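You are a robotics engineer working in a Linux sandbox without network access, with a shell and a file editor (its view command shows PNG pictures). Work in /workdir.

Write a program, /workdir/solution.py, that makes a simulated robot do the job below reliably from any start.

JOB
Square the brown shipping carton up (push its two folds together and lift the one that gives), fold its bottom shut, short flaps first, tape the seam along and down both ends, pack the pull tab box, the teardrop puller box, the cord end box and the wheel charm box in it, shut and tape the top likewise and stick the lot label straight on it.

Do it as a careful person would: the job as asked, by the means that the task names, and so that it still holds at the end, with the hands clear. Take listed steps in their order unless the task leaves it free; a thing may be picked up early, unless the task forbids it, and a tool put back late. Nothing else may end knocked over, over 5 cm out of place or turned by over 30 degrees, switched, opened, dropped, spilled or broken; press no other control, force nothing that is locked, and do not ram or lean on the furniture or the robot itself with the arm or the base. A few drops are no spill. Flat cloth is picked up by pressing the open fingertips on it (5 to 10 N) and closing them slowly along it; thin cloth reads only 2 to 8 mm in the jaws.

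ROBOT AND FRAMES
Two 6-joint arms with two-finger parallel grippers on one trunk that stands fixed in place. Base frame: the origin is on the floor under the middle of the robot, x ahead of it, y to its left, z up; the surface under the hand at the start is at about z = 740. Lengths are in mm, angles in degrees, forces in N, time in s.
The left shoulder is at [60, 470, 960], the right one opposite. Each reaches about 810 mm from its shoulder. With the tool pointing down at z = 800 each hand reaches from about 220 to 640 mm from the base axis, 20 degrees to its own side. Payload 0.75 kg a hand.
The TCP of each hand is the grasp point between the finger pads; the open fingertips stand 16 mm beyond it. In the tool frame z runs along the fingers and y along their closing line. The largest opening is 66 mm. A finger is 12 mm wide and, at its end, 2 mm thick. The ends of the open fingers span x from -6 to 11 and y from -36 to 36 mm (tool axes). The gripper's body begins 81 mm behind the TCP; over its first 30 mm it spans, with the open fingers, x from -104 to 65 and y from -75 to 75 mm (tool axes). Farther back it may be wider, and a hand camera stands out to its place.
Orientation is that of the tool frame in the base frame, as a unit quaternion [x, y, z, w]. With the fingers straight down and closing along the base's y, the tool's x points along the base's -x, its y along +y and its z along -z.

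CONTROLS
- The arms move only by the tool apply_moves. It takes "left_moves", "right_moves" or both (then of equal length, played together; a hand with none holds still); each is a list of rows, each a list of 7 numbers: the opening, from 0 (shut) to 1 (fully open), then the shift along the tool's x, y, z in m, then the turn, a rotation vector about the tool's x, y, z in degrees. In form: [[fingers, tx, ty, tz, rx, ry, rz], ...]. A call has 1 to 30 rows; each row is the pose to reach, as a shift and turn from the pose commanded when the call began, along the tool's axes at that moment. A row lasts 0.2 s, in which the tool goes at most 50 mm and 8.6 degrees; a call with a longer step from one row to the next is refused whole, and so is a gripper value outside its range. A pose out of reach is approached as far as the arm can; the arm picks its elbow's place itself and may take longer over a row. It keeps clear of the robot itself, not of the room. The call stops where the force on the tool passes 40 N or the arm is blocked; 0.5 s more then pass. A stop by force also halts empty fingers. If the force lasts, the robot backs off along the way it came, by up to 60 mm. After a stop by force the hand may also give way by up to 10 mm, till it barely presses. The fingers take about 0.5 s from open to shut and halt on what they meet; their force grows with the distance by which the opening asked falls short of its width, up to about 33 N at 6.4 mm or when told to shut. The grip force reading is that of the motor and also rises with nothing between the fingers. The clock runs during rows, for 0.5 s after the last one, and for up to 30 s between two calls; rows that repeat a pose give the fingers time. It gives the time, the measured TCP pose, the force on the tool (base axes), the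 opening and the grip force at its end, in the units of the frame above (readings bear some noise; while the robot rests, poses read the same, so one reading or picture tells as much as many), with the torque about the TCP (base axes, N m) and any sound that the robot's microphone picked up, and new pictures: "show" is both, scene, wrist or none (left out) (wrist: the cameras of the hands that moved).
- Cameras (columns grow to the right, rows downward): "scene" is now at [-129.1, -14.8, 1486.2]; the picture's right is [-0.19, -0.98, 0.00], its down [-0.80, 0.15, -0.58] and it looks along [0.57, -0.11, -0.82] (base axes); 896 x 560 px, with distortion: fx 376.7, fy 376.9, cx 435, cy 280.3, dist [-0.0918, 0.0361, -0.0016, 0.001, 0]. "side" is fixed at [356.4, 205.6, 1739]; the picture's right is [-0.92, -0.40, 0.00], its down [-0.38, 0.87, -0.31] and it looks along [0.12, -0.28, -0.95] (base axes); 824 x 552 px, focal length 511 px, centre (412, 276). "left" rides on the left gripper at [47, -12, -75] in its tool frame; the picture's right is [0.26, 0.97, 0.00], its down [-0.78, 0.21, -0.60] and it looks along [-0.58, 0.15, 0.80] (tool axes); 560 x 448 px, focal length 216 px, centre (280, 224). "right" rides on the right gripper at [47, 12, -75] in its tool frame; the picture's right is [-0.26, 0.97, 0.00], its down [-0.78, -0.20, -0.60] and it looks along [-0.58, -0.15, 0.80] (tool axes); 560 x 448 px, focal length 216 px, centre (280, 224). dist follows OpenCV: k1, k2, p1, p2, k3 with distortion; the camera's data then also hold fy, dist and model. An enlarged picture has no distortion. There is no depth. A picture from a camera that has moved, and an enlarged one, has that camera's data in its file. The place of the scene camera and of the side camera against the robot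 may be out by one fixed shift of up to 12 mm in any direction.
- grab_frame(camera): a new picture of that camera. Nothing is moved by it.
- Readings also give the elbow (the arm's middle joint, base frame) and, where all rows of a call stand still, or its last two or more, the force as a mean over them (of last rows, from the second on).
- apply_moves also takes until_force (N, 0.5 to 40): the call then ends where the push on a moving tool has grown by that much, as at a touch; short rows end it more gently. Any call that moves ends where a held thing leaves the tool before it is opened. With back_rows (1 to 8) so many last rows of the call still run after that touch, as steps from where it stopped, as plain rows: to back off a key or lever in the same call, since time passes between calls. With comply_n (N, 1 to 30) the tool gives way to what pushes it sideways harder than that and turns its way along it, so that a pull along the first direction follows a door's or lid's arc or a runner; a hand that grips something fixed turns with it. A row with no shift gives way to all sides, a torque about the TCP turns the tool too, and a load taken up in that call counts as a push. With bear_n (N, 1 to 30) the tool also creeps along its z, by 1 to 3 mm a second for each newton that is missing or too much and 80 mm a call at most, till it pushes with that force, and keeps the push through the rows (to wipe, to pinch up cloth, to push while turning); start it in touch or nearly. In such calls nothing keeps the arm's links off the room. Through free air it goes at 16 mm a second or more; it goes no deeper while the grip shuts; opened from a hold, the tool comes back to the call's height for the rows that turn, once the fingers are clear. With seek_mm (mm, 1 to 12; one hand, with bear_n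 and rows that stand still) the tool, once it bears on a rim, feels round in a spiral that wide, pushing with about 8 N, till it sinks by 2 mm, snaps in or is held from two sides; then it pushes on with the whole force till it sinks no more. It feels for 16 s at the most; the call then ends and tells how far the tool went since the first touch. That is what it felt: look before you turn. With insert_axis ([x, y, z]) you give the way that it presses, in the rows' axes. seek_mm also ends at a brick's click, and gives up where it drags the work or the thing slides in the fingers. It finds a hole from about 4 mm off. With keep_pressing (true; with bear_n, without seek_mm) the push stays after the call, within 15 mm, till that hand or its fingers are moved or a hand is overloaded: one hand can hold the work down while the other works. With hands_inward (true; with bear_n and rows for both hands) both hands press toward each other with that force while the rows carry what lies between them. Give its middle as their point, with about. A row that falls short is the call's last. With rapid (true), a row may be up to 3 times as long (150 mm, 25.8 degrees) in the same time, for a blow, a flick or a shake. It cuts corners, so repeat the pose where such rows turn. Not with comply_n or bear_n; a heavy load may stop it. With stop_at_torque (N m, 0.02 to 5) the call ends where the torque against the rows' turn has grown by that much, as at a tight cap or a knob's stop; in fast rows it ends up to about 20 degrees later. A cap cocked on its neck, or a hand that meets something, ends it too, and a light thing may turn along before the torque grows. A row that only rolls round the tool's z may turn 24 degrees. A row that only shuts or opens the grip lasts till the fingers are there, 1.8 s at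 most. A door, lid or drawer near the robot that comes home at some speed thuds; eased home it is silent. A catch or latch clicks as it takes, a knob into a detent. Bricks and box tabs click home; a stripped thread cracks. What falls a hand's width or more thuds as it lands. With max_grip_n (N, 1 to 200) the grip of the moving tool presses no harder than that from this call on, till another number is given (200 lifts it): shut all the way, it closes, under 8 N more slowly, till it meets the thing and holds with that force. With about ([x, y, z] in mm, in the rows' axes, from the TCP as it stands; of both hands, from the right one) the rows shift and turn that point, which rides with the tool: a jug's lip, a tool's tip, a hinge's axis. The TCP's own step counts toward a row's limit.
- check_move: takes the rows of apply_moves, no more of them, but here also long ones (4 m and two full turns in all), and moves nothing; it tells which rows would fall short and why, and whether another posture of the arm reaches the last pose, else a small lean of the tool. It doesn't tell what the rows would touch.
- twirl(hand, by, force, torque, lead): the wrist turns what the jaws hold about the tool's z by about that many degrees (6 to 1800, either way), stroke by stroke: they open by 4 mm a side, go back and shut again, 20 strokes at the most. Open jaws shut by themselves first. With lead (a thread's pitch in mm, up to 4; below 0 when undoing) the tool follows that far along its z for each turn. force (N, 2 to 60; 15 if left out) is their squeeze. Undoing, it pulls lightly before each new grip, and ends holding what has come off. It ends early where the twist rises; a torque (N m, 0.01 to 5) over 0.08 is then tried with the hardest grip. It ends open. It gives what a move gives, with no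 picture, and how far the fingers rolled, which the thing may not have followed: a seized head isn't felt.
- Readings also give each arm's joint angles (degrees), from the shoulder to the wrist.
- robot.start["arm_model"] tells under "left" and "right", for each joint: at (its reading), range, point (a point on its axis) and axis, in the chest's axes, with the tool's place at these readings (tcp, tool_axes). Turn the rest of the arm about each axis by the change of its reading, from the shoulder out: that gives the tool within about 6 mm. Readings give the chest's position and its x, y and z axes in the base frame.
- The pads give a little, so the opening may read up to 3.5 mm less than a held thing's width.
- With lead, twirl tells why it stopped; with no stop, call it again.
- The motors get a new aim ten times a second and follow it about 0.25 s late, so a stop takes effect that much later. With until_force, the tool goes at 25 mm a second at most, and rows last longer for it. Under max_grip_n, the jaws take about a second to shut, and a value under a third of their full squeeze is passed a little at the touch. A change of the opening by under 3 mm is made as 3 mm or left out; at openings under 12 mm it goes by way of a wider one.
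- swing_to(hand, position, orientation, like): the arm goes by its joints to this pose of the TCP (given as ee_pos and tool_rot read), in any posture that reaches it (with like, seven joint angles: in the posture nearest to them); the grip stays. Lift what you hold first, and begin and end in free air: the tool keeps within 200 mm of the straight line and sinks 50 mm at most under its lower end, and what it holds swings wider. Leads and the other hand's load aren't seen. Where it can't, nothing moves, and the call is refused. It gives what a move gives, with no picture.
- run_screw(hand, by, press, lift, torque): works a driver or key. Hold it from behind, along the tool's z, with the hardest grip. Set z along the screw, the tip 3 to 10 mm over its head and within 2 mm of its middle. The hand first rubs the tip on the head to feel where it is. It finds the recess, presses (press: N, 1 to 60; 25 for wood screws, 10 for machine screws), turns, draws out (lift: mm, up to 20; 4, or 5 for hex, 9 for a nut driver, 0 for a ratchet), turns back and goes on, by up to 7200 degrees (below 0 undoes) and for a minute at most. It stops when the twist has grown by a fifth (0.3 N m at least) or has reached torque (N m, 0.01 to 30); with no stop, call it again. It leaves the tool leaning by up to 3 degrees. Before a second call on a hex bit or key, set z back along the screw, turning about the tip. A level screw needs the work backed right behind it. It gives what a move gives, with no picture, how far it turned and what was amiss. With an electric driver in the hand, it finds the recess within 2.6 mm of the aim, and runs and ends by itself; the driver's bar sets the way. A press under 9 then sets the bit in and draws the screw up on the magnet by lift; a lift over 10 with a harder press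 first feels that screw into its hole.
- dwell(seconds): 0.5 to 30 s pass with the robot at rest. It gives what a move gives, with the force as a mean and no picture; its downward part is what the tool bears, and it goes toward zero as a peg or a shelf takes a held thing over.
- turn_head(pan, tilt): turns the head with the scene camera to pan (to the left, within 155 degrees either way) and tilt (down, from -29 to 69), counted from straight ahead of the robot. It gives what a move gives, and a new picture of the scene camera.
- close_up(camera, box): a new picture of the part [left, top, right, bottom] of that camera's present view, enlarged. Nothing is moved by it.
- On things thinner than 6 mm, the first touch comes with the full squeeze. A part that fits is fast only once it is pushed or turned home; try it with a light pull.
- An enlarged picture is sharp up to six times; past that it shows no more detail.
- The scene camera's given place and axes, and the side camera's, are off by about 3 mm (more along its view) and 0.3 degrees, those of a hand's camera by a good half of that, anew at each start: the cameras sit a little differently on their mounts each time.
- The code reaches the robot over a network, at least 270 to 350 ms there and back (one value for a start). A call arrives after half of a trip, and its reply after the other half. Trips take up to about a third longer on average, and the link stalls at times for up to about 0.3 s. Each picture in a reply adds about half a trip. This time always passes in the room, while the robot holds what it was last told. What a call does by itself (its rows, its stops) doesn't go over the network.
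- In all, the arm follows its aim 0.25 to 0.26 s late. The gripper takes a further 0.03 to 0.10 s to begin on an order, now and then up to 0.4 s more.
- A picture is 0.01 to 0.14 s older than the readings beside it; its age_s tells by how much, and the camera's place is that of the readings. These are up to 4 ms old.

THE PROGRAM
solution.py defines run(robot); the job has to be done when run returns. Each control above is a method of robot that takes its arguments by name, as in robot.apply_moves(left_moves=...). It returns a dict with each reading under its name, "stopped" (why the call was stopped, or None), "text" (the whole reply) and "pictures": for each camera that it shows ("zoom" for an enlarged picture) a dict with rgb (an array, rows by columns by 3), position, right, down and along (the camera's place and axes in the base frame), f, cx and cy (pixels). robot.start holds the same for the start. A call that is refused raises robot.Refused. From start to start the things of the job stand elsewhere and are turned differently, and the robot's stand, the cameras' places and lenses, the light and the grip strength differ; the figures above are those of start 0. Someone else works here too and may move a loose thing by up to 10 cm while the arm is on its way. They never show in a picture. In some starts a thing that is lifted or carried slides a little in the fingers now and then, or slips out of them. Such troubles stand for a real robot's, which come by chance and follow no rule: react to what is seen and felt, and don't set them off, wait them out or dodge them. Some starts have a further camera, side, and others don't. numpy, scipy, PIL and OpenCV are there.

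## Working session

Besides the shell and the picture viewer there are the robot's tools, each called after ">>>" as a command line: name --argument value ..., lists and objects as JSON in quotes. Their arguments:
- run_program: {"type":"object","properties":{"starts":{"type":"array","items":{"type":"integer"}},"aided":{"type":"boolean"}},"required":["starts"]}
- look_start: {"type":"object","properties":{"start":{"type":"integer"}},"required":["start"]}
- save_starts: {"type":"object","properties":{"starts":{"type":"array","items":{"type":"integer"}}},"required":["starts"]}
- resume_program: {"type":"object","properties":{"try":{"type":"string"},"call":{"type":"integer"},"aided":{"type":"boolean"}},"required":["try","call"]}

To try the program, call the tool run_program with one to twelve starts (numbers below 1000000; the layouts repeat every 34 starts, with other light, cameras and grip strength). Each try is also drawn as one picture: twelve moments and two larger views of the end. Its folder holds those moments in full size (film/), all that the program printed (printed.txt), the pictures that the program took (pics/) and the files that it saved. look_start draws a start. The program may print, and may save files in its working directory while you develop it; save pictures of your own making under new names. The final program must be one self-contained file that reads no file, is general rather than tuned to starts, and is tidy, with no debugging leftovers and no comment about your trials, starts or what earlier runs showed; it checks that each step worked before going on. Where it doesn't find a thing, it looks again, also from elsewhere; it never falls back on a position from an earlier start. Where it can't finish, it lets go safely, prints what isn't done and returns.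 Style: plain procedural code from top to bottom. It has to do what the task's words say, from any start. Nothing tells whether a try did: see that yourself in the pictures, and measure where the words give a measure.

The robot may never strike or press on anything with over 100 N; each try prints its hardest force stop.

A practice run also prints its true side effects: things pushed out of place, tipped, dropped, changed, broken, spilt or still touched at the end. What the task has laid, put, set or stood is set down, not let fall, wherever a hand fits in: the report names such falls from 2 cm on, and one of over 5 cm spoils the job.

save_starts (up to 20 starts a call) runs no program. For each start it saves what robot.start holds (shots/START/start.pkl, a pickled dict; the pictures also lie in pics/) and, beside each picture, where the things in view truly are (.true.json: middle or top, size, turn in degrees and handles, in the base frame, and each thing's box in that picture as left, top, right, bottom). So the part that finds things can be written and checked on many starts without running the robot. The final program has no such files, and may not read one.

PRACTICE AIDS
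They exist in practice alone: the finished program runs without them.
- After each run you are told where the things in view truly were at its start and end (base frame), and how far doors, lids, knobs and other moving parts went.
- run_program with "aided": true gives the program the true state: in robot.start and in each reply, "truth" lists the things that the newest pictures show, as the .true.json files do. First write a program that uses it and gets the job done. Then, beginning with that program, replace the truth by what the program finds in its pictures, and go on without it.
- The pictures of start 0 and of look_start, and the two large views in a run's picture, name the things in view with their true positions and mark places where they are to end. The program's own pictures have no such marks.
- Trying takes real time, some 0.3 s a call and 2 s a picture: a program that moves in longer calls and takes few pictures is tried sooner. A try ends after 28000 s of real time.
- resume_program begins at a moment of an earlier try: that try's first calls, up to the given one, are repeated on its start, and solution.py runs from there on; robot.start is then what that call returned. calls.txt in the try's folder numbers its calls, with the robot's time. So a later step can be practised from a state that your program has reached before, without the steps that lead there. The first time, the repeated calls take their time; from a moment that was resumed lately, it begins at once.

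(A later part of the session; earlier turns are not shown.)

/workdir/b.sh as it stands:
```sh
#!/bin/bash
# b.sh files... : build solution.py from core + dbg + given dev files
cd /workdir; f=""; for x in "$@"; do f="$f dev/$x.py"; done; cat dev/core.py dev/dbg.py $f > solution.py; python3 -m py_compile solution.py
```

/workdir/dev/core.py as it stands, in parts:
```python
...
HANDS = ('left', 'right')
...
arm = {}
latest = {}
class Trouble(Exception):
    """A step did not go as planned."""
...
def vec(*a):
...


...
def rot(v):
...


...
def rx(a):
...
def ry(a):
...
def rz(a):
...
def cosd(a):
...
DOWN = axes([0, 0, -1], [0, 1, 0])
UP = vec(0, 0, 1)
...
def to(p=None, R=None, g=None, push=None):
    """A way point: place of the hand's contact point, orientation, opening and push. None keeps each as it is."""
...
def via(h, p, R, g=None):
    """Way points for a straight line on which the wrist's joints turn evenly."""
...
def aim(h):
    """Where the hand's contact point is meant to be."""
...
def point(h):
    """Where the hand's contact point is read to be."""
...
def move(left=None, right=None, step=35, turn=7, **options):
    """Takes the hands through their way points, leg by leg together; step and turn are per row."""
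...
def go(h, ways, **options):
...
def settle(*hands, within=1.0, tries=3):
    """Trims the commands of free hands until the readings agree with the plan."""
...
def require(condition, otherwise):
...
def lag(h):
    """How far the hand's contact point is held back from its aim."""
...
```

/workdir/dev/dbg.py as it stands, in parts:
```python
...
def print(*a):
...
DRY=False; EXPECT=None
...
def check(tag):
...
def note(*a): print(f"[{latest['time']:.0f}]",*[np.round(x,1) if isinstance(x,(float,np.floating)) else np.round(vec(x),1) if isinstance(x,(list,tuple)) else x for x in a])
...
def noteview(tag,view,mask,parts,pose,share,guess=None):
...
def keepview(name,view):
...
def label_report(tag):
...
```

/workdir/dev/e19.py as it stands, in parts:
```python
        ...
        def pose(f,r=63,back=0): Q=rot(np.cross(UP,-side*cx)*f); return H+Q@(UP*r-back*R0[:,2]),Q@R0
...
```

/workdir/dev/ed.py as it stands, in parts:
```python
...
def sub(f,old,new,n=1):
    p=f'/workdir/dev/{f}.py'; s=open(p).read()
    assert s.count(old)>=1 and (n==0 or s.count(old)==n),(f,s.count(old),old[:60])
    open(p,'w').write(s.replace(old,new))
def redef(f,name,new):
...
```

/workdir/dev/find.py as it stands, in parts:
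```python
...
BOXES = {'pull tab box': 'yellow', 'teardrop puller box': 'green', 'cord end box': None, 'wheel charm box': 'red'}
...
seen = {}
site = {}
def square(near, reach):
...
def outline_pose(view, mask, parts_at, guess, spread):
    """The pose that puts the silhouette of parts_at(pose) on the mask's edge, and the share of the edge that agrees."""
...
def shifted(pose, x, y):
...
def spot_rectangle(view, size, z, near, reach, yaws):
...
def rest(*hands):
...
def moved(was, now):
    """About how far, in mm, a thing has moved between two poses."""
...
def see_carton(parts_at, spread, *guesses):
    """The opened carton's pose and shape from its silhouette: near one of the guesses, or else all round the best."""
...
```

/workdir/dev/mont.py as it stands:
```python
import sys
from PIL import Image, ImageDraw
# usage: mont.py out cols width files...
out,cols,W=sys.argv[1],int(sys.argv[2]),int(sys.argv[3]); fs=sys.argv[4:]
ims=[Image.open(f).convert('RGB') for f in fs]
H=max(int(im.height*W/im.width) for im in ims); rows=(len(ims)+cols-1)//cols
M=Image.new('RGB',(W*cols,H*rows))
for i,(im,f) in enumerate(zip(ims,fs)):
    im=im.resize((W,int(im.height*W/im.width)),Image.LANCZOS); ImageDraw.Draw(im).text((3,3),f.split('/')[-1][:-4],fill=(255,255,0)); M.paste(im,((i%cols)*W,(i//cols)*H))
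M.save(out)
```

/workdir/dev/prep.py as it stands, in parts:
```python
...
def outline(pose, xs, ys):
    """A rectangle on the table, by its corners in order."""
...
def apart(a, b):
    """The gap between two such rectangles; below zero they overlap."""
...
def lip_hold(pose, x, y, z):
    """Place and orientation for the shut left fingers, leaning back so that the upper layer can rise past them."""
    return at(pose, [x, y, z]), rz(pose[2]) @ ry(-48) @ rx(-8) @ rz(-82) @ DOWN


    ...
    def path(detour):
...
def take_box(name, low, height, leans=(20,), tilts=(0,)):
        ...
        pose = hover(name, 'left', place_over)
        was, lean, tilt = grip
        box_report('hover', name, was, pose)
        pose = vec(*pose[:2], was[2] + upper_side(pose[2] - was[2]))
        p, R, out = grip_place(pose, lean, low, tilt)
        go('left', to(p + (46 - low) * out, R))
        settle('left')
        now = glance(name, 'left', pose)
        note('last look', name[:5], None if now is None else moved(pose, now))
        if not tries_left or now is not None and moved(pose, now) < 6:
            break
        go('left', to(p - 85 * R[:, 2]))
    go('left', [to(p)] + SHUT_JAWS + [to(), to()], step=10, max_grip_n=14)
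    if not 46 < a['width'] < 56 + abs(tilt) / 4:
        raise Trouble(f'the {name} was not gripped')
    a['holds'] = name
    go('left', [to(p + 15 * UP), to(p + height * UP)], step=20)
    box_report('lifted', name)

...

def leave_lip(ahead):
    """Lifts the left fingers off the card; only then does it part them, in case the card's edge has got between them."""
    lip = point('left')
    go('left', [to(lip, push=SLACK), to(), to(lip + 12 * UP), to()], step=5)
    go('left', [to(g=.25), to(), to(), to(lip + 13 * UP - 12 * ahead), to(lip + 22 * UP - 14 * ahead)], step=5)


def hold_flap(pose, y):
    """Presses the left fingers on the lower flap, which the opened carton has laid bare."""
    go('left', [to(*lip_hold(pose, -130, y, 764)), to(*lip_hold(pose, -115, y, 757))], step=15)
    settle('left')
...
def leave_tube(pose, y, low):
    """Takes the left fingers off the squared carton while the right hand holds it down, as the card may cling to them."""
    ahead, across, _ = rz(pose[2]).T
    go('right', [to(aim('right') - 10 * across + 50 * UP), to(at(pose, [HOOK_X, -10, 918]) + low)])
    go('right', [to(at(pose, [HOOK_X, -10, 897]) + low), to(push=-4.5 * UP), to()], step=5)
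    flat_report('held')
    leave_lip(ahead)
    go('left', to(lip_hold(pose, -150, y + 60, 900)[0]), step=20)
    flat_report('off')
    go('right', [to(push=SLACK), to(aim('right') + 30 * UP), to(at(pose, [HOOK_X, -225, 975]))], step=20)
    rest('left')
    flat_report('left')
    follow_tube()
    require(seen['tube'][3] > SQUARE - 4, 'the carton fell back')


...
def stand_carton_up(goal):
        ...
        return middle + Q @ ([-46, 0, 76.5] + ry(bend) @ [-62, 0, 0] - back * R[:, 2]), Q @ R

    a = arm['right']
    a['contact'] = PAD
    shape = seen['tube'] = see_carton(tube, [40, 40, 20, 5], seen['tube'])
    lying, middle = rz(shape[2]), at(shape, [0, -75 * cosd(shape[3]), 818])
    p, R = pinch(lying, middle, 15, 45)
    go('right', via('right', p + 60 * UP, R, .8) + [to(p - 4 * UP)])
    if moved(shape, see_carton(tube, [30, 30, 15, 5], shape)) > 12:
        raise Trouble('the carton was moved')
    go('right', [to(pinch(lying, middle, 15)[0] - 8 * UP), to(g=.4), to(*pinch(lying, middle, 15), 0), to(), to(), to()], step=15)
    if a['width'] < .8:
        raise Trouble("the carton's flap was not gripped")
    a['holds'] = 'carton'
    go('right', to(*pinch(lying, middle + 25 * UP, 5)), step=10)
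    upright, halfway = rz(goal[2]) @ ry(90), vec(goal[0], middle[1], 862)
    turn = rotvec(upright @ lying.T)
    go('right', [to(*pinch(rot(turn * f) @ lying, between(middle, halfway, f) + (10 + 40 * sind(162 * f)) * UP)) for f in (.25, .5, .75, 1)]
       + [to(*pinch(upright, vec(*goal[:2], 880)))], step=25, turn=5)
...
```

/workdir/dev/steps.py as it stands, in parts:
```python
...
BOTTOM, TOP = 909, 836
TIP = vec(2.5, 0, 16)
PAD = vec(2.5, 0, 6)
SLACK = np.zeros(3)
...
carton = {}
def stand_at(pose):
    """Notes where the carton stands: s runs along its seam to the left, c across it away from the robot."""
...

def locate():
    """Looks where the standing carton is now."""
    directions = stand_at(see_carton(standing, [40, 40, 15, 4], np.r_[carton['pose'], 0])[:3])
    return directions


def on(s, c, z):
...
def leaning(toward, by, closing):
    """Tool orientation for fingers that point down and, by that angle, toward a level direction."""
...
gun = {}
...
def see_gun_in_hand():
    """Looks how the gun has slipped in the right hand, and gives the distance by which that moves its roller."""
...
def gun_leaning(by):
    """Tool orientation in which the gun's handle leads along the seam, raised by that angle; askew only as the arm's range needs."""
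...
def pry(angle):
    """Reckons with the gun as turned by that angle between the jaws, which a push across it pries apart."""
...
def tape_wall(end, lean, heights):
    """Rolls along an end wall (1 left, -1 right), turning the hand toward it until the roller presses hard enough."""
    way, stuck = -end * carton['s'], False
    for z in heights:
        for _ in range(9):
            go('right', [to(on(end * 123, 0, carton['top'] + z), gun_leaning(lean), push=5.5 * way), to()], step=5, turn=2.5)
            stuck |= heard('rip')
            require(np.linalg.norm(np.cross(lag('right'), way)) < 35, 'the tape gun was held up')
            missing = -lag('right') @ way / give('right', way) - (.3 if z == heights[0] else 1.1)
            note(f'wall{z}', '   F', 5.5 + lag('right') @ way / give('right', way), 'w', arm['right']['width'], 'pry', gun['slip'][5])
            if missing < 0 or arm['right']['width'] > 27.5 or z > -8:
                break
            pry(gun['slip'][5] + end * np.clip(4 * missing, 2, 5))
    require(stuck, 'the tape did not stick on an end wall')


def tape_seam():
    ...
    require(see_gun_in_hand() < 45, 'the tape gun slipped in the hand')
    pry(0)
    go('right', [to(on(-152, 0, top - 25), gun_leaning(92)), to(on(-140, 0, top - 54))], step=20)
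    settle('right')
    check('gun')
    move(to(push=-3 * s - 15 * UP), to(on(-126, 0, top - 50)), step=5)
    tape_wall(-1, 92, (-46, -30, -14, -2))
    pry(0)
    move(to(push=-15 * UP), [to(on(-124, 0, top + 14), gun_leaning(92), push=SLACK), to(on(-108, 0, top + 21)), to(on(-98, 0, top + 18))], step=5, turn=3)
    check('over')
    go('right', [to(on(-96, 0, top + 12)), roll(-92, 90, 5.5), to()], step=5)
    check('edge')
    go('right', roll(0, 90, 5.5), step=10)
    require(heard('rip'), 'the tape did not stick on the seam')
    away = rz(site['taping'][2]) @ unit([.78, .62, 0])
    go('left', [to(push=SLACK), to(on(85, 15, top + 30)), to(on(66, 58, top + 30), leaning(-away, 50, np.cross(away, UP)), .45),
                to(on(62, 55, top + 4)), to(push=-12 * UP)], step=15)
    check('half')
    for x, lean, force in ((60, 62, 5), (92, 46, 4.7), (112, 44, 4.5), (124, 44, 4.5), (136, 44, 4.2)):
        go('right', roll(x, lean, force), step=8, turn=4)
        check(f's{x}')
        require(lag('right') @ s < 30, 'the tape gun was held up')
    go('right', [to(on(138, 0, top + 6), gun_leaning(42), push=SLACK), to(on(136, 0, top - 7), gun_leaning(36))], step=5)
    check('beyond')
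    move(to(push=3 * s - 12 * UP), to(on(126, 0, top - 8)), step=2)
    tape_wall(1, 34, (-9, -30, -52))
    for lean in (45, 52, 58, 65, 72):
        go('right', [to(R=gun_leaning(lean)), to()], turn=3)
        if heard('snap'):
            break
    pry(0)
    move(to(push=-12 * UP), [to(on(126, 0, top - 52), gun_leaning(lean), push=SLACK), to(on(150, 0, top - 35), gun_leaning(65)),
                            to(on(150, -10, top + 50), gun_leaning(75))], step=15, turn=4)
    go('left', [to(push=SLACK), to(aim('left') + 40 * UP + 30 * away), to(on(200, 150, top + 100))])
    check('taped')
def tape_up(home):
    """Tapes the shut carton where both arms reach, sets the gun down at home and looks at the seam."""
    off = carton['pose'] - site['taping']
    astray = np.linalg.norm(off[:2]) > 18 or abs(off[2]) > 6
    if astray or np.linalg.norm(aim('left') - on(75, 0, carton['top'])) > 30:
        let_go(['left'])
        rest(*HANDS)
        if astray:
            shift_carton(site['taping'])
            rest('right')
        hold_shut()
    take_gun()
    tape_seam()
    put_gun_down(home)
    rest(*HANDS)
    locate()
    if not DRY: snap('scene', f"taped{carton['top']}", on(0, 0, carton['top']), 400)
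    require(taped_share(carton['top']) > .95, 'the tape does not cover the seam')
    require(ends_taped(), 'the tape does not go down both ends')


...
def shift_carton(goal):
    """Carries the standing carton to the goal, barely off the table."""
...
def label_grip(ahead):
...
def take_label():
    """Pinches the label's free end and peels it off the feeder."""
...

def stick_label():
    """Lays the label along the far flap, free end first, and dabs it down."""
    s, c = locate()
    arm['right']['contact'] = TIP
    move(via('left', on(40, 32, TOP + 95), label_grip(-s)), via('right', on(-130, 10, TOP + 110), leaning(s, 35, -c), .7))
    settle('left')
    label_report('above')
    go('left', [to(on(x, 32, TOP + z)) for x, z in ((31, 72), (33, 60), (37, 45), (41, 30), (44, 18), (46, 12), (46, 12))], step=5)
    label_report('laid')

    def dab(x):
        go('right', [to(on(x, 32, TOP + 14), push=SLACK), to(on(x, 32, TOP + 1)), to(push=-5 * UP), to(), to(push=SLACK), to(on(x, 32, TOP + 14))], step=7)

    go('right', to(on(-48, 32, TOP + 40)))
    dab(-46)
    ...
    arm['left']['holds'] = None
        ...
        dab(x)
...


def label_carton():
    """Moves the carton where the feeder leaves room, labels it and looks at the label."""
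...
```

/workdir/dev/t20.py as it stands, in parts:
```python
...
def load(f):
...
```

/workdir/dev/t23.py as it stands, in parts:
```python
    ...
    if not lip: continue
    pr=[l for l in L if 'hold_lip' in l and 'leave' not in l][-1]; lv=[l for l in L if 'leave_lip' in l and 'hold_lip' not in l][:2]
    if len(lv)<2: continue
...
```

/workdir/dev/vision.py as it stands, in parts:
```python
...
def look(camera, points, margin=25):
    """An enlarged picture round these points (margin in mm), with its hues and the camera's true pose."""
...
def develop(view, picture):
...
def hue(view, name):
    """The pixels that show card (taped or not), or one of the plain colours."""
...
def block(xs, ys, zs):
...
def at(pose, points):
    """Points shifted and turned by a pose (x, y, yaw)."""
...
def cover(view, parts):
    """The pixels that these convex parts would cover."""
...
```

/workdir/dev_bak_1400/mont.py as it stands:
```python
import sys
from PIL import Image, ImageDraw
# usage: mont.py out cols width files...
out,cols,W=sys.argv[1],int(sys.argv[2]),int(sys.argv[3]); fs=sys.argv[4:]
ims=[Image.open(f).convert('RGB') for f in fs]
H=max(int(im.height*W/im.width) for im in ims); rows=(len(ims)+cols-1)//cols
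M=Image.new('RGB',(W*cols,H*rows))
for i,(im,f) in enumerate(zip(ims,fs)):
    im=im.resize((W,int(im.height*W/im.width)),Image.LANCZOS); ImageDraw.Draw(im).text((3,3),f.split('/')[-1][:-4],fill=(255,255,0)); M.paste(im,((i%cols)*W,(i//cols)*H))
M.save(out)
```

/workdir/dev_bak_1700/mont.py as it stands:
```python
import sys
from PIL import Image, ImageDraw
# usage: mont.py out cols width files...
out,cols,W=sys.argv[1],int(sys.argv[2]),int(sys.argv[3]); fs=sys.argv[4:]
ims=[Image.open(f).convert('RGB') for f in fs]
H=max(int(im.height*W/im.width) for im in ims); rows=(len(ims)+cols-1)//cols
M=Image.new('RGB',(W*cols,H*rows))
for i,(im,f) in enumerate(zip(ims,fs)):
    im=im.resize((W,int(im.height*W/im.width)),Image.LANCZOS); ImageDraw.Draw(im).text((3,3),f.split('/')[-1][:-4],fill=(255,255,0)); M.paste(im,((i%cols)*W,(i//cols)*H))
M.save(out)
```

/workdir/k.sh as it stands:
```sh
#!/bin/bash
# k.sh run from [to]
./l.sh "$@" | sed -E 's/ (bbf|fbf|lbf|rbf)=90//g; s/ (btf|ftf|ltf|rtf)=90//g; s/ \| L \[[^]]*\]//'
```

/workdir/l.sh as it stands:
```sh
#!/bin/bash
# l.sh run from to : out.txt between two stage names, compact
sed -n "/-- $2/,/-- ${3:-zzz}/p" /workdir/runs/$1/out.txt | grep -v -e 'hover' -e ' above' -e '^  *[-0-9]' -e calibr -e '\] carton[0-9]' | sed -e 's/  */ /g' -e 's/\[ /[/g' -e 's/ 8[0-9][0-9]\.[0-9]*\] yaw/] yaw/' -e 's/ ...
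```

```bash
cd /workdir; grep -v limit runs/095_start47/out.txt | cut -c1-200
```

```text
[475] rz-88 F 9 z 744.4 743.8 incl -3.5 LOCKED
[482]    spin 15 no
[489]    spin 30 FREE
[499] rz-90 F 9 z 744.5 743.8 incl -2.1 LOCKED
[506]    spin 30 FREE
[519] rz-86 F 9 z 744.5 743.9 incl -4.5 LOCKED
[526]    spin 15 no
[533]    spin 30 FREE
[545] rz-92 F 9 z 744.5 744.1 incl -0.1 
[557] rz-88 F 9 z 744.5 743.9 incl -2.9 LOCKED
[564]    spin 15 no
[571]    spin 30 FREE
[583] rz-90 F 9 z 744.7 744.3 incl -1.2 
[592] rz-86 F 9 z 744.6 744.1 incl -4.4 LOCKED
[599]    spin 15 no
[606]    spin 30 FREE
[620] rz-97 F 9 z 745.3 744.4 incl 3.9 LOCKED
[627]    spin 30 FREE
[640] rz-88 F 9 z 744.5 744.2 incl -1.9 
[649] rz-90 F 9 z 744.6 744.3 incl -0.9 
[660] rz-86 F 9 z 744.6 744.0 incl -3.6 LOCKED
[667]    spin 15 no
[674]    spin 30 FREE
[688] rz-92 F 9 z 744.7 744.3 incl 1.2 
[700] rz-88 F 9 z 744.8 744.4 incl -1.4 
[711] rz-90 F 9 z 744.7 744.4 incl -0.1 
[721] rz-86 F 9 z 744.7 744.4 incl -2.7 
[731] rz-99 F 9 z 745.3 745.0 incl 6.1 LOCKED
[738]    spin 30 FREE
```

```bash
cd /workdir; for s in 39 35 40 42 47; do CUT=150 ./k.sh 090_start$s label | grep -v 'search'; done; grep -n 'label_carton' runs/090_start39/log.txt | sed -E 's/label_carton:[0-9]+ //; s/ q\[[^]]*\]//g; s/ +/ /g' | cut -c1-190 | sed -n 1,34p
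```

```text
[1375] -- label
[1399] peeled [153.6 180.6 907. ] yaw 69.8 37 [875. 939.] w 0.1
[1421] laid [-15.7 27.9 844. ] yaw -9.3 4 [835. 853.] w 0.1
[1447] stuck [-14.4 27.4 838. ] yaw -8.3 0 [834. 841.] w 13.2
[1457] label [409.9 -79.6 111.3] [404.8 -93.1 103.8]
Trying again, as the label is not straight.
Trying again, as the label was not found.
[1416] -- label
[1446] peeled [116.2 271. 907. ] yaw 81.8 38 [875. 939.] w 0.0
[1468] laid [-5.7 34.3 843. ] yaw -0.2 1 [835. 852.] w 0.0
[1494] stuck [-3.4 34. 835. ] yaw -0.2 0 [834. 835.] w 13.1
[1503] label [411.1 -82.6 110.2] [410.3 -87.7 110.2]
[1503] ALL DONE
[1324] -- label
clasped t=1339 d [-0.4 3.6] yaw 0.6 R [1.1 1.1 0.8] 
down t=1344 d [2.8 6.9] yaw -1.0 R [2.7 3.6 3.6] 
[1384] peeled [181.8 130.4 907. ] yaw 84.8 38 [875. 940.] w 0.0
[1404] laid [-1.9 32.3 844. ] yaw -0.2 1 [835. 853.] w 0.0
[1430] stuck [0.2 31.5 835. ] yaw -0.2 0 [835. 835.] w 13.0
[1438] label [413. -175. 95.2] [409.5 -175.3 94.7]
[1438] ALL DONE
[1620] -- label
clasped t=1634 d [-2.3 4.9] yaw -0.6 R [-1.2 0.1 1.1] 
down t=1638 d [-0.1 8.3] yaw -0.3 R [0.9 4.5 6.6] 
[1707] peeled [177.3 179.1 904. ] yaw 87.7 38 [871. 936.] w 0.0
[1727] laid [-10.8 32.2 843. ] yaw -0.3 1 [835. 850.] w 0.0
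[1753] stuck [-8.9 32.3 835. ] yaw -0.3 0 [835. 835.] w 13.0
[1762] label [414.3 -123. 95.3] [412.2 -132.8 94.8]
[1762] ALL DONE
[1493] -- label
[1522] peeled [173.3 291.4 907. ] yaw 70.9 38 [875. 939.] w 0.0
[1544] laid [-6.3 31.1 844. ] yaw -0.1 3 [835. 854.] w 0.0
[1571] stuck [-3.1 31.1 835. ] yaw 0.9 0 [835. 836.] w 13.1
[1580] label [407. -81.8 109.5] [406.6 -86.7 109.5]
[1580] ALL DONE
420:1376 take_label:1523 hover:876 l [240 520 1050] e[0.3 0.7 1.3] r[0 -0 -0] F[-3 -2 -4] w29.6
421:1388 take_label:1523 hover:877 l [420 116 885] e[-0.3 -0.5 -0.3] r[-0 0 0] F[0 -3 4] w39.6
422:1389 take_label:1524 l [451 116 825] e[0.6 0.3 0.5] r[-0 0 0] F[-6 8 5] w39.6
423:1392 take_label:1526 l [492 115 815] e[0.3 0.1 0.1] r[-0 0 -0] F[-6 8 4] w39.6
424:1393 take_label:1528 l [492 115 815] e[0.8 -1.4 1.9] r[-0 -0 -0] F[-9 9 8] w2.2
425:1399 take_label:1530 l [442 116 935] e[-0.2 0 0.8] r[-0 -0 -0] F[0 1 -8] w0.1
426:1415 stick_label:1538 l [396 -43 931] e[0.3 -0.2 -0.5] r[-0 0 -0] F[1 -2 3] w0.1 | r [437 -209 946] e[1.6 -0.2 0.2] r[-0 -0 -0] F[-9 -4 -0] w45.7
427:1421 stick_label:1541 l [393 -37 848] e[1.2 -0.2 1.4] r[-0 0 0] F[1 -3 5] w0.1
428:1424 stick_label:1547 r [427 -125 876] e[0.7 0.5 2.4] r[0 -0 -0] F[-10 -7 2] w45.7
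429:1427 stick_label:1548 dab:1545 r [427 -123 850] e[0.6 -0 0.6] r[-0 -0 0] F[4 2 -6] w45.7
430:1430 stick_label:1549 r [417 -99 837] e[2.2 -2 1 ] r[-1 -1 -0] F[5 4 14] w46.3
431:1433 stick_label:1551 l [379 0 856] e[0.7 -0.3 1.8] r[-0 0 0] F[8 -9 -7] w13.2
432:1435 stick_label:1552 l [382 124 936] e[-1.4 -0.7 -0.3] r[-0 0 0] F[7 -6 -5] w13.2
433:1437 stick_label:1553 r [417 -99 851] e[1.3 -0.5 -0.2] r[0 -0 0] F[1 0 -6] w45.7
434:1440 stick_label:1555 dab:1545 r [409 -77 850] e[-0.9 0.8 0.5] r[-0 -0 0] F[1 2 -7] w45.7
435:1444 stick_label:1555 dab:1545 r [401 -56 850] e[0.2 0.7 0.7] r[0 -0 0] F[-0 1 -8] w45.7
436:1447 stick_label:1555 dab:1545 r [393 -35 850] e[-0.7 0.9 -0.1] r[0 -0 0] F[0 1 -7] w45.7
437:1450 stick_label:1557 rest:819 l [382 124 1000] e[1.5 1.3 0.5] r[0 -0 1] F[0 -1 -7] w13.2 | r [393 -35 1000] e[-1.2 0.4 0.8] r[-0 -0 0] F[2 2 -6] w45.7
438:1457 stick_label:1557 rest:820 l [240 520 1040] e[0.6 0 0.5] r[0 -0 0] F[-4 -1 -7] w13.2 | r [240 -520 1040] e[-0.3 -0.5 0.7] r[0 0 0] F[1 -0 -5] w45.7
440:1469 take_label:1523 hover:872 find:858 sightings:853 l [420 320 1050] e[0.4 -1.5 -0.2] r[0 0 0] F[-9 3 -5] w26.2
441:1471 take_label:1523 hover:872 find:858 sightings:855 rest:819 l [420 320 1050] e[0.9 -1.6 0.2] r[-0 0 0] F[-9 4 -4] w26.2
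442:1474 take_label:1523 hover:872 find:858 sightings:855 rest:820 l [240 520 1040] e[0.1 0.3 0.9] r[0 -0 0] F[6 1 4] w26.2
443:1479 take_label:1523 hover:872 find:858 sightings:853 r [420 -200 1050] e[1 0.1 -0.5] r[-0 -0 -0] F[-9 -5 -3] w58.7
444:1480 take_label:1523 hover:872 find:858 sightings:855 rest:819 r [420 -200 1050] e[1.2 0.2 -0.2] r[0 -0 -0] F[-8 -4 -2] w58.7
445:1485 take_label:1523 hover:872 find:858 sightings:855 rest:820 r [240 -520 1040] e[-0 -0.3 -0.6] r[0 0 -0] F[5 -1 3] w58.7
447:1495 take_label:1523 hover:872 find:858 sightings:853 l [420 320 1050] e[0.5 -1.3 0.1] r[0 -0 -0] F[-9 2 -4] w39.2
448:1497 take_label:1523 hover:872 find:858 sightings:855 rest:819 l [420 320 1050] e[0.8 -1.4 0.4] r[0 -0 -0] F[-8 2 -4] w39.2
449:1500 take_label:1523 hover:872 find:858 sightings:855 rest:820 l [240 520 1040] e[0.4 0.3 1.2] r[0 -0 0] F[6 2 4] w39.2
450:1505 take_label:1523 hover:872 find:858 sightings:853 r [420 -200 1050] e[1.1 0.6 1.4] r[0 -1 0] F[-9 -4 -3] w65.8
451:1506 take_label:1523 hover:872 find:858 sightings:855 rest:819 r [420 -200 1050] e[1.3 0.8 1.6] r[0 -1 0] F[-8 -4 -2] w65.8
452:1511 take_label:1523 hover:872 find:858 sightings:855 rest:820 r [240 -520 1040] e[-0.7 0.2 0.8] r[0 0 -0] F[6 -1 4] w65.8
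```

```bash
cd /workdir; cp -r dev dev_bak_1900; cat dev/ed.py; cat > /tmp/p1.py <<'E'
import sys; sys.path.insert(0,'/workdir/dev')
from ed import *
redef('prep','leave_lip','''def leave_lip(ahead):
    """Rolls the left fingertips, which frees them where they have dug into the card, and takes them off it."""
    lip, R = point('left'), arm['left']['R']
    for roll in (40, 60, -40):
        go('left', [to(lip, push=-2 * UP), to(R=R @ rz(roll)), to(), to(push=SLACK), to(lip + 13 * UP), to(lip + 22 * UP - 10 * ahead), to()], step=5)
        note('off lip', lag('left'))
        if np.linalg.norm(lag('left')) < 5.5:
            return
    raise Trouble('the carton clings to the left fingers')
''')
sub('prep',"rz(pose[2]) @ ry(-48) @ rx(-8) @ rz(-82) @ DOWN","rz(pose[2]) @ ry(-48) @ rx(-10) @ rz(-79) @ DOWN")
sub('prep',"""    go('left', to(lip_hold(pose, -150, y + 60, 900)[0]), step=20)""","""    go('left', to(*lip_hold(pose, -150, y + 60, 900)), step=20)""")
sub('prep',"""    if moved(shape, see_carton(tube, [30, 30, 15, 5], shape)) > 12:
        raise Trouble('the carton was moved')
""","""    tops = [shifted(s, 0, -150 * cosd(s[3])) for s in (shape, see_carton(tube, [30, 30, 15, 5], shape))]
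    require(moved(*tops) < 12, 'the carton was moved')
""")
sub('steps',"""            pry(gun['slip'][5] + end * np.clip(4 * missing, 2, 5))
""","""            require(abs(gun['slip'][5]) < 24, 'an end wall was not felt')
            pry(gun['slip'][5] + end * np.clip(4 * missing, 2, 5))
        check(f'far{z}' if end > 0 else f'near{z}')
""")
sub('steps',"""[to(on(-124, 0, top + 14), gun_leaning(92), push=SLACK), to(on(-108, 0, top + 21)), to(on(-98, 0, top + 18))], step=5, turn=3)
    check('over')
    go('right', [to(on(-96, 0, top + 12)), roll(-92, 90, 5.5), to()], step=5)
    check('edge')
""","""[to(on(-124, 0, top + 14), gun_leaning(92), push=SLACK), to(on(-120, 0, top + 28)), to(on(-102, 0, top + 28)), to()],
         step=5, turn=3)
    require(see_gun_in_hand() < 45, 'the tape gun slipped in the hand')
    pry(0)
    go('right', [to(on(-99, 0, top + 24), gun_leaning(91)), to()], step=5, turn=3)
    check('over')
    go('right', [to(on(-96, 0, top + 12)), roll(-92, 90, 5.5), to()], step=5)
    check('edge')
    require(lag('right') @ s < 15, 'the tape gun was held up')
""")
sub('steps',"""[to(on(138, 0, top + 6), gun_leaning(42), push=SLACK), to(on(136, 0, top - 7), gun_leaning(36))], step=5)
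    check('beyond')
    move(to(push=3 * s - 12 * UP), to(on(126, 0, top - 8)), step=2)
    tape_wall(1, 34, (-9, -30, -52))
""","""[to(on(138, 0, top), gun_leaning(42), push=SLACK), to(on(136, 0, top - 10), gun_leaning(36)), to()], step=5)
    settle('right', within=2)
    check('beyond')
    move(to(push=3 * s - 12 * UP), to(on(126, 0, top - 10)), step=2)
    tape_wall(1, 34, (-11, -30, -52))
""")
sub('steps',"""    off = carton['pose'] - site['taping']
    astray = np.linalg.norm(off[:2]) > 18 or abs(off[2]) > 6
    if astray or np.linalg.norm(aim('left') - on(75, 0, carton['top'])) > 30:""","""    locate()
    off = carton['pose'] - site['taping']
    astray = np.linalg.norm(off[:2]) > 18 or abs(off[2]) > 6
    if astray or not arm['left']['push'].any() or np.linalg.norm(aim('left') - on(75, 0, carton['top'])) > 30:""")
redef('steps','stick_label','''def label_in_hand():
    """Looks how the label hangs from the left fingers: its shift and turn in its own plane."""
    if DRY: return np.zeros(3)
    plane = rz(carton['yaw'] - 90) @ ry(35)
    middle = point('left') + 51 * plane[:, 0]
    view = look('scene', middle + block((-57, 57), (-38, 38), [0]) @ plane.T, 50)
    keepview('hanging', dict(view, truth=dict(middle=middle, plane=plane)))
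    view.update(position=(view['position'] - middle) @ plane, axes=plane.T @ view['axes'])
    found = spot_rectangle(view, (114, 76), 0, np.zeros(3), 26, range(-28, 29, 4))
    note('hanging', found)
    return found


def lay_label():
    """Lays the label along the far flap, free end first, and holds it down while the left fingers leave it."""
    s, c = locate()
    arm['right']['contact'] = TIP
    move(via('left', on(40, 32, TOP + 95), label_grip(-s)), via('right', on(-130, 10, TOP + 110), leaning(s, 35, -c), .7))
    settle('left')
    label_report('aloft')
    label_in_hand()
    go('left', [to(on(x, 32, TOP + z)) for x, z in ((31, 72), (33, 60), (37, 45), (41, 30), (44, 18), (46, 12), (46, 12))], step=5)
    label_report('laid')
    label_in_hand

    def dab(x):
        go('right', [to(on(x, 32, TOP + 14), push=SLACK), to(on(x, 32, TOP + 1)), to(push=-5 * UP), to(), to(push=SLACK), to(on(x, 32, TOP + 14))], step=7)

    go('right', to(on(-48, 32, TOP + 40)))
    dab(-46)
    go('right', [to(on(-20, 32, TOP + 14)), to(on(-20, 32, TOP + 1)), to(push=-5 * UP), to()], step=7)
    arm['left']['holds'] = None
    go('left', [to(aim('left') + 4 * UP, g=.2), to(), to(), to(aim('left') + 40 * s + 8 * UP)], step=5)
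    go('left', to(on(200, 80, TOP + 100)))
    go('right', [to(push=SLACK), to(aim('right') + 14 * UP)], step=7)
    for x in (3, 26, 48):
        dab(x)
    label_report('stuck')
    rest(*HANDS)
''')
sub('steps',"    stick_label()\n","    lay_label()\n")
sub('prep',"""        note('last look', name[:5], None if now is None else moved(pose, now))
""","""        note('last look', name[:5], None if now is None else moved(pose, now))
        if not DRY and not BOXES[name]: keepview(f"last{int(latest['time'])}", dict(look('left', square(pose, 65), 10), truth=dict(pose=pose)))
""")
E
python3 /tmp/p1.py; ./r.sh 090_start39:label 090_start47:label
```

```text
"""ed.py helper: sub(file, old, new)"""
def sub(f,old,new,n=1):
    p=f'/workdir/dev/{f}.py'; s=open(p).read()
    assert s.count(old)>=1 and (n==0 or s.count(old)==n),(f,s.count(old),old[:60])
    open(p,'w').write(s.replace(old,new))
def redef(f,name,new):
    import re
    p=f'/workdir/dev/{f}.py'; s=open(p).read()
    m=re.search(r'^def '+name+r'\(.*?(?=^\S|\Z)',s[:],re.S|re.M); a=m.start()
    m2=re.search(r'^\S',s[s.index('\n',a):],re.M); b=len(s) if not m2 else s.index('\n',a)+m2.start()
    open(p,'w').write(s[:a]+(new.strip('\n')+'\n'+('\n\n' if b<len(s) else '') if new else '')+s[b:])090_start39 ['840 1374.8 s dwell']
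090_start47 ['901 1493.0 s dwell']
```

>>> resume_program --try "090_start39" --call 840 --aided true

```text
start 39: the program ran to its end; ended at 1548 s after 83 calls; force stops 0; side effects: none; picture: runs/096_start39/film.png
truly, at the start (base frame, mm): brown shipping carton middle [339.0, -191.0, 742.0], turned -52.0 degrees; pull tab box middle [335.0, 49.0, 757.0], turned -3.0 degrees; brown shipping carton inside top [307.0, -215.0, 818.0], turned -52.0 degrees; teardrop puller box middle [306.0, 149.0, 757.0], turned -74.0 degrees; cord end box middle [457.0, 86.0, 757.0], turned 179.0 degrees; wheel charm box middle [434.0, 183.0, 757.0], turned -87.0 degrees; lot label middle [554.0, 115.0, 815.0], turned -90.0 degrees; brown shipping carton left wall middle [317.0, -163.0, 748.0], turned to 2.0 degrees (shut 90.0, open 0.0); brown shipping carton left top flap middle [381.0, -114.0, 748.0], turned to 0.0 degrees (shut 90.0, open 0.0); brown shipping carton front top flap middle [405.0, -140.0, 742.0], turned to 0.0 degrees (shut 90.0, open 0.0); brown shipping carton left bottom flap middle [254.0, -212.0, 748.0], turned to 0.0 degrees (shut 90.0, open 0.0); brown shipping carton front bottom flap middle [272.0, -242.0, 742.0], turned to 0.0 degrees (shut 90.0, open 0.0); label feeder middle [580.0, 115.0, 777.0], turned -90.0 degrees; brown shipping carton back wall middle [430.0, -309.0, 751.0], turned to 178.0 degrees (shut 90.0, open 0.0); brown shipping carton back top flap middle [497.0, -258.0, 751.0], turned to 0.0 degrees (shut 90.0, open 0.0); brown shipping carton back bottom flap middle [364.0, -361.0, 751.0], turned to 0.0 degrees (shut 90.0, open 0.0)
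truly, at the end (base frame, mm): brown shipping carton middle [465.0, -103.0, 787.0], turned -84.0 degrees; pull tab box middle [389.0, -47.0, 764.0], turned 7.0 degrees; brown shipping carton inside top [388.0, -111.0, 748.0], turned -84.0 degrees; teardrop puller box middle [393.0, -113.0, 760.0], turned -172.0 degrees; cord end box middle [386.0, -48.0, 798.0], turned -173.0 degrees; wheel charm box middle [391.0, -116.0, 794.0], turned 7.0 degrees; lot label middle [411.0, -122.0, 835.0], turned 177.0 degrees; red tape gun middle [404.0, -579.0, 769.0], turned 23.0 degrees; brown shipping carton right wall middle [401.0, -225.0, 787.0], turned to 88.3 degrees (shut 90.0, open 0.0); brown shipping carton right top flap middle [396.0, -187.0, 829.0], turned to 90.0 degrees (shut 90.0, open 0.0)
truly, parts that move: brown shipping carton left wall turns from 90 (shut) to 0 (open) degrees: 2 at the start, 2 to 135 on the way, 88.3 at the end; brown shipping carton left top flap turns from 90 (shut) to 0 (open) degrees: 0 at the start, 0 to 90 on the way, 89.9 at the end; brown shipping carton front top flap turns from 90 (shut) to 0 (open) degrees: 0 at the start, -0.3 to 90.3 on the way, 90.3 at the end; brown shipping carton left bottom flap turns from 90 (shut) to 0 (open) degrees: 0 at the start, 0 to 90 on the way, 89.7 at the end; brown shipping carton front bottom flap turns from 90 (shut) to 0 (open) degrees: 0 at the start, -0.3 to 90.3 on the way, 90 at the end; brown shipping carton back wall turns from 90 (shut) to 0 (open) degrees: 178 at the start, 45 to 178 on the way, 91.7 at the end; brown shipping carton back top flap turns from 90 (shut) to 0 (open) degrees: 0 at the start, -3.1 to 90.3 on the way, 89.8 at the end; brown shipping carton back bottom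 flap turns from 90 (shut) to 0 (open) degrees: 0 at the start, -8.5 to 90.3 on the way, 90 at the end
TROUBLE the label was not found ['attempt:1639', 'label_carton:1590', 'take_label:1533', 'hover:873']
```

```bash
cd /workdir; CUT=150 ./k.sh 096_start39 label | head; python3 - <<'E'
import pickle,cv2,numpy as np
v=pickle.load(open('runs/096_start39/hanging.pkl','rb')); im=cv2.imdecode(v['png'],1)[:,:,::-1]; cv2.imwrite('v/a.png',im)
E
```

```text
[1375] -- label
[1399] peeled [151.7 179.8 907. ] yaw 68.8 37 [875. 939.] w 0.1
[1416] aloft [-12.3 25. 900. ] yaw -9.3 38 [866. 935.] w 0.1
[1416] hanging None
[1423] laid [-16.6 27.6 844. ] yaw -9.3 3 [835. 852.] w 0.1
[1449] stuck [-14.3 27.4 835. ] yaw -9.3 1 [835. 836.] w 13.1
[1459] label [409.8 -79.7 111.3] [403.3 -93.6 102.3]
Trying again, as the label is not straight.
clasped t=1478 d [-3.8 6.6] yaw 0.0 R [2.6 -0.2 0.3] 
down t=1482 d [-4.7 10.3] yaw 0.9 R [0.2 6.7 5.8] 
```

View /workdir/v/a.png

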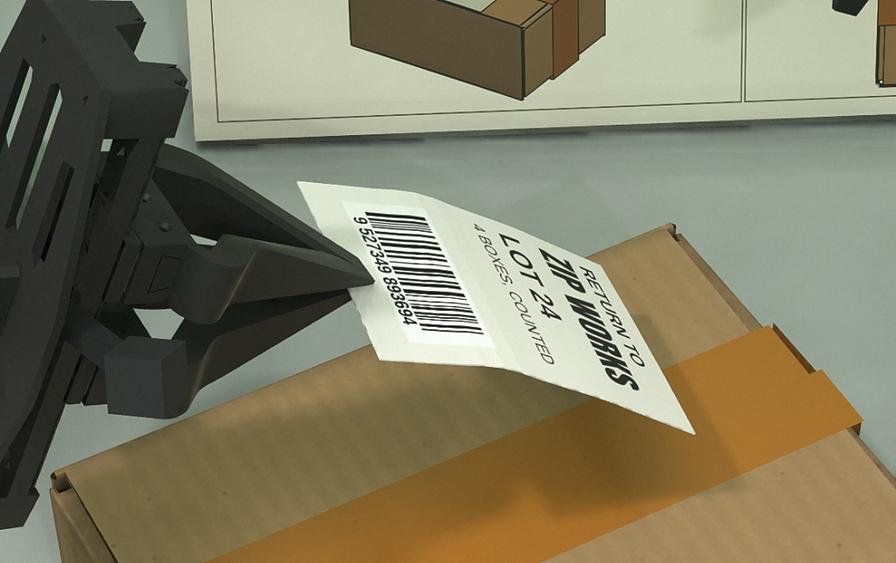

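```bash
cd /workdir; cat > /tmp/p2.py <<'E'
import sys; sys.path.insert(0,'/workdir/dev')
from ed import *
redef('steps','label_in_hand','''def label_in_hand(plane):
    """Looks how the label, whose outer half droops, has slipped in the left fingers: its shift and turn in their plane."""
    def halves(slip):
        drooping = block((0, 57), (-38, 38), [0]) @ ry(slip[3]).T + [51, 0, 0]
        return [at(slip, half) @ plane.T + point('left') for half in (block((-6, 51), (-38, 38), [0]), drooping)]

    guess = vec(3, 0, 0, 21)
    if DRY: return guess[:3]
    view = look('scene', np.vstack(halves(guess)), 45)
    white = ~hue(view, 'card') & (view['light'] > .75 * np.percentile(view['light'][cover(view, halves(guess))], 80))
    slip, share = outline_pose(view, white, halves, guess, [15, 15, 15, 5])
    noteview('hanging', view, white, halves(slip), slip, share)
    require(share > .4, 'the label is not in the hand')
    return slip[:3]
''')
redef('steps','lay_label','''def dab(x, stay=False):
    """Presses the right fingertips on the label, there along the seam."""
    go('right', [to(on(x, 32, TOP + 14)), to(on(x, 32, TOP + 1)), to(push=-5 * UP), to()]
       + [to(push=SLACK), to(on(x, 32, TOP + 14))] * (not stay), step=7)


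def lay_label():
    """Lays the label along the far flap, free end first, and dabs it down."""
    s, c = locate()
    a, plane = arm['left'], rz(carton['yaw'] - 90) @ ry(24)
    arm['right']['contact'] = TIP
    move(via('left', on(40, -48, TOP + 92), label_grip(-s)), via('right', on(-130, 10, TOP + 110), leaning(s, 35, -c), .7))
    settle('left')
    label_report('aloft')
    slip = label_in_hand(plane)
    a['contact'] = PAD + a['R'].T @ plane @ [*slip[:2], 0]
    go('left', to(on(36, 32, TOP + 90), rot(-slip[2] * plane[:, 2]) @ a['R']), step=15, turn=4)
    settle('left')
    go('left', [to(on(x, 32, TOP + z)) for x, z in ((32, 72), (34, 60), (38, 45), (42, 30), (45, 18), (47, 12), (47, 12))], step=5)
    label_report('laid')
    go('right', to(on(-48, 32, TOP + 40)))
    dab(-46)
    dab(-20, stay=True)
    a['holds'] = None
    go('left', [to(aim('left') + 4 * UP, g=.2), to(), to(), to(aim('left') + 40 * s + 8 * UP)], step=5)
    go('left', to(on(200, 80, TOP + 100)))
    go('right', [to(push=SLACK), to(aim('right') + 14 * UP)], step=7)


def label_on_carton():
    """The label's turn against the seam, or None if it is not on the carton."""
    rest(*HANDS)
    locate()
    if DRY: return 0 if 'label' not in seen else None
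    place = shifted(carton['pose'], 32, 0) + [0, 0, 90]
    found = spot_rectangle(look('scene', square(place, 110), 50), (114, 76), TOP, place, 36, place[2] + np.arange(-32, 33, 4))
    note('label', place, found)
    return None if found is None else found[2] - place[2]
''')
redef('steps','label_carton','''def label_carton():
    """Moves the carton where the feeder leaves room, sticks the label on it and presses that down all along."""
    if label_on_carton() is None:
        if apart(outline(carton['pose'], (-78, 78), (-114, 114)), outline(seen['label'], (-200, -50), (-72, 0))) < 0:
            shift_carton(vec(site['taping'][0], min(seen['label'][1] - 198, -110), 6))
            rest('right')
        take_label()
        lay_label()
        if DRY: del seen['label']
        places = 3, 26, 48
    else:
        arm['right']['contact'] = TIP
        go('right', via('right', on(-46, 32, TOP + 70), leaning(carton['s'], 35, -carton['c']), .7))
        places = -46, -20, 3, 26, 48
    for x in places:
        dab(x)
    label_report('stuck')
    turn = label_on_carton()
    require(turn is not None, 'the label is not on the carton')
    require(abs(turn) < 6, 'the label is not straight')
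''')
E
python3 /tmp/p2.py; ./r.sh 090_start39:label
```

```text
090_start39 ['840 1374.8 s dwell']
```

>>> resume_program --try "090_start39" --call 840 --aided true

```text
start 39: the program ran to its end; ended at 1538 s after 90 calls; force stops 0; side effects: lot label is still touched; picture: runs/097_start39/film.png
truly, at the start (base frame, mm): brown shipping carton middle [339.0, -191.0, 742.0], turned -52.0 degrees; pull tab box middle [335.0, 49.0, 757.0], turned -3.0 degrees; brown shipping carton inside top [307.0, -215.0, 818.0], turned -52.0 degrees; teardrop puller box middle [306.0, 149.0, 757.0], turned -74.0 degrees; cord end box middle [457.0, 86.0, 757.0], turned 179.0 degrees; wheel charm box middle [434.0, 183.0, 757.0], turned -87.0 degrees; lot label middle [554.0, 115.0, 815.0], turned -90.0 degrees; brown shipping carton left wall middle [317.0, -163.0, 748.0], turned to 2.0 degrees (shut 90.0, open 0.0); brown shipping carton left top flap middle [381.0, -114.0, 748.0], turned to 0.0 degrees (shut 90.0, open 0.0); brown shipping carton front top flap middle [405.0, -140.0, 742.0], turned to 0.0 degrees (shut 90.0, open 0.0); brown shipping carton left bottom flap middle [254.0, -212.0, 748.0], turned to 0.0 degrees (shut 90.0, open 0.0); brown shipping carton front bottom flap middle [272.0, -242.0, 742.0], turned to 0.0 degrees (shut 90.0, open 0.0); label feeder middle [580.0, 115.0, 777.0], turned -90.0 degrees; brown shipping carton back wall middle [430.0, -309.0, 751.0], turned to 178.0 degrees (shut 90.0, open 0.0); brown shipping carton back top flap middle [497.0, -258.0, 751.0], turned to 0.0 degrees (shut 90.0, open 0.0); brown shipping carton back bottom flap middle [364.0, -361.0, 751.0], turned to 0.0 degrees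 (shut 90.0, open 0.0)
truly, at the end (base frame, mm): brown shipping carton middle [465.0, -103.0, 787.0], turned -85.0 degrees; lot label middle [232.0, 556.0, 995.0], turned -92.0 degrees; red tape gun middle [404.0, -579.0, 769.0], turned 23.0 degrees; brown shipping carton right wall middle [398.0, -223.0, 787.0], turned to 88.3 degrees (shut 90.0, open 0.0); brown shipping carton right top flap middle [394.0, -185.0, 829.0], turned to 89.9 degrees (shut 90.0, open 0.0)
truly, parts that move: brown shipping carton left wall turns from 90 (shut) to 0 (open) degrees: 2 at the start, 2 to 88.3 on the way, 88.3 at the end; brown shipping carton left top flap turns from 90 (shut) to 0 (open) degrees: 0 at the start, 0 to 90 on the way, 89.9 at the end; brown shipping carton front top flap turns from 90 (shut) to 0 (open) degrees: 0 at the start, 0 to 90.3 on the way, 90.2 at the end; brown shipping carton left bottom flap turns from 90 (shut) to 0 (open) degrees: 0 at the start, 0 to 0 on the way, 0 at the end; brown shipping carton front bottom flap turns from 90 (shut) to 0 (open) degrees: 0 at the start, 0 to 0 on the way, 0 at the end; brown shipping carton back wall turns from 90 (shut) to 0 (open) degrees: 178 at the start, 91.7 to 178 on the way, 91.7 at the end; brown shipping carton back top flap turns from 90 (shut) to 0 (open) degrees: 0 at the start, 0 to 90 on the way, 89.8 at the end; brown shipping carton back bottom flap turns from 90 (shut) to 0 (open) degrees: 0 at the start, 0 to 0 on the way, 0 at the end
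TROUBLE the label was not found ['attempt:1660', 'label_carton:1606', 'take_label:1533', 'hover:873']
```

```bash
cd /workdir; CUT=150 ./k.sh 097_start39 label | head -12; cp runs/097_start39/hanging*.png v/a.png
```

```text
[1375] -- label
[1375] label [410.1 -80.1 111.2] None
[1406] peeled [151.5 180.8 908. ] yaw 69.8 38 [876. 940.] w 0.1
[1421] aloft [-13.1 -41.9 897. ] yaw -0.3 38 [865. 929.] w 0.1
[1421] hanging03 [3. 0. 0. 21.] share 0.00
Trying again, as the label is not in the hand.
[1450] label [382.2 -10.2 110.7] None
clasped t=1464 d [-4.6 7.1] yaw 0.1 R [1.5 0.8 0.8] 
down t=1469 d [-2.6 11. 787. ] yaw -0.8 R [1.2 5.3 5.4] 
[1481] search label
Trying again, as the label was not found.
[1514] label [413.9 -107.6 94.8] None
```

View /workdir/v/a.png

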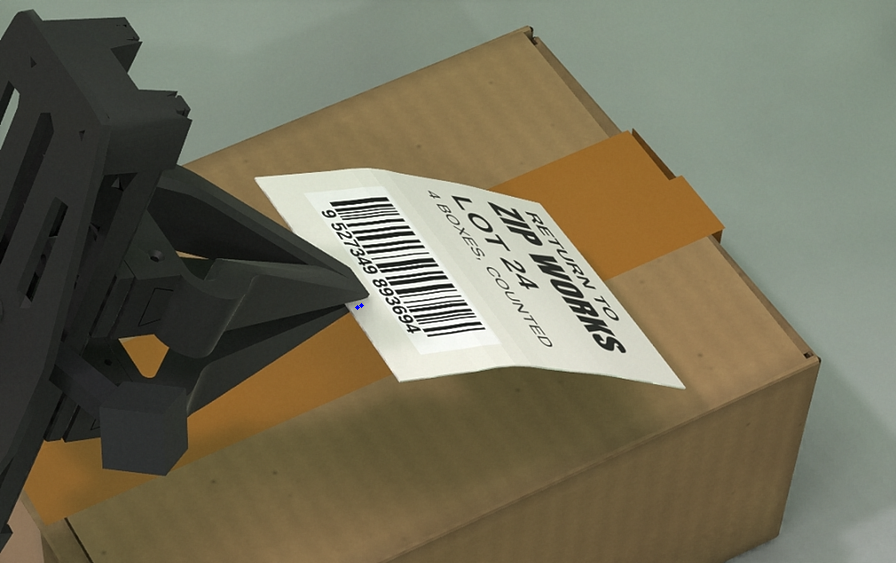

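```bash
cd /workdir; cat > /tmp/p3.py <<'E'
import sys; sys.path.insert(0,'/workdir/dev')
from ed import *
redef('steps','label_in_hand','''def label_in_hand(plane):
    """Looks how the label, which droops in two bends, has slipped in the left fingers: its shift and turn in their plane."""
    def thirds(slip):
        ends = np.cumsum([vec(-6, 0, 0)] + [38 * ry(droop)[:, 0] for droop in (0, slip[3], slip[3] + slip[4])], axis=0)
        return [at(slip, [end + [0, y, 0] for end in ends[i:i + 2] for y in (-38, 38)]) @ plane.T + point('left') for i in range(3)]

    guess = vec(4, 0, 0, 14, 5)
    if DRY: return guess[:3]
    view = look('scene', np.vstack(thirds(guess)), 45)
    bright = np.percentile(view['light'][cover(view, thirds(guess))], 80)
    white = ~hue(view, 'card') & (view['light'] > .75 * bright)
    require(white[cover(view, thirds(guess))].mean() > .2, 'the label is not in the hand')
    view['light'] = np.minimum(view['light'], .55 * bright)
    slip, share = outline_pose(view, white, thirds, guess, [15, 15, 15, 3, 3])
    noteview('hanging', view, white, thirds(slip), slip, share)
    return (slip if share > .5 else guess)[:3]
''')
E
python3 /tmp/p3.py; ./r.sh 090_start39:label; cat > /tmp/t.py <<'E'
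import sys,pickle,cv2,numpy as np,glob,os
sys.path.insert(0,'/workdir'); import solution as S
os.chdir('/workdir/v')
for f,c,z in (('runs/096_start39/hanging.pkl',32,95),(glob.glob('/workdir/runs/097_start39/hanging*.pkl')[0][9:],-48,92)):
    v=pickle.load(open('/workdir/'+f,'rb')); rgb=cv2.imdecode(v['png'],1)
    S.look=lambda *a:S.develop(dict(v),dict(rgb=rgb,f=v['f'],cx=v['centre'][0],cy=v['centre'][1]))
    S.stand_at(S.vec(*S.shifted((410,-80,21.3),-32,0))); S.point=lambda h:S.on(40,c,836+z); S.latest['time']=0
    print(S.label_in_hand(S.rz(21.3-90)@S.ry(24)))
E
python3 /tmp/t.py; python3 dev/mont.py v/a.png 2 1200 v/hanging01.png v/hanging02.png
```

```text
[0] hanging01 [ 11.   -0.9 -10.9  13.1   4.2] share 0.97
[ 11.   -0.9 -10.9]
[0] hanging02 [10.4  1.9  0.  13.4  3.8] share 0.99
[10.4  1.9  0. ]090_start39 ['840 1374.8 s dwell']
```

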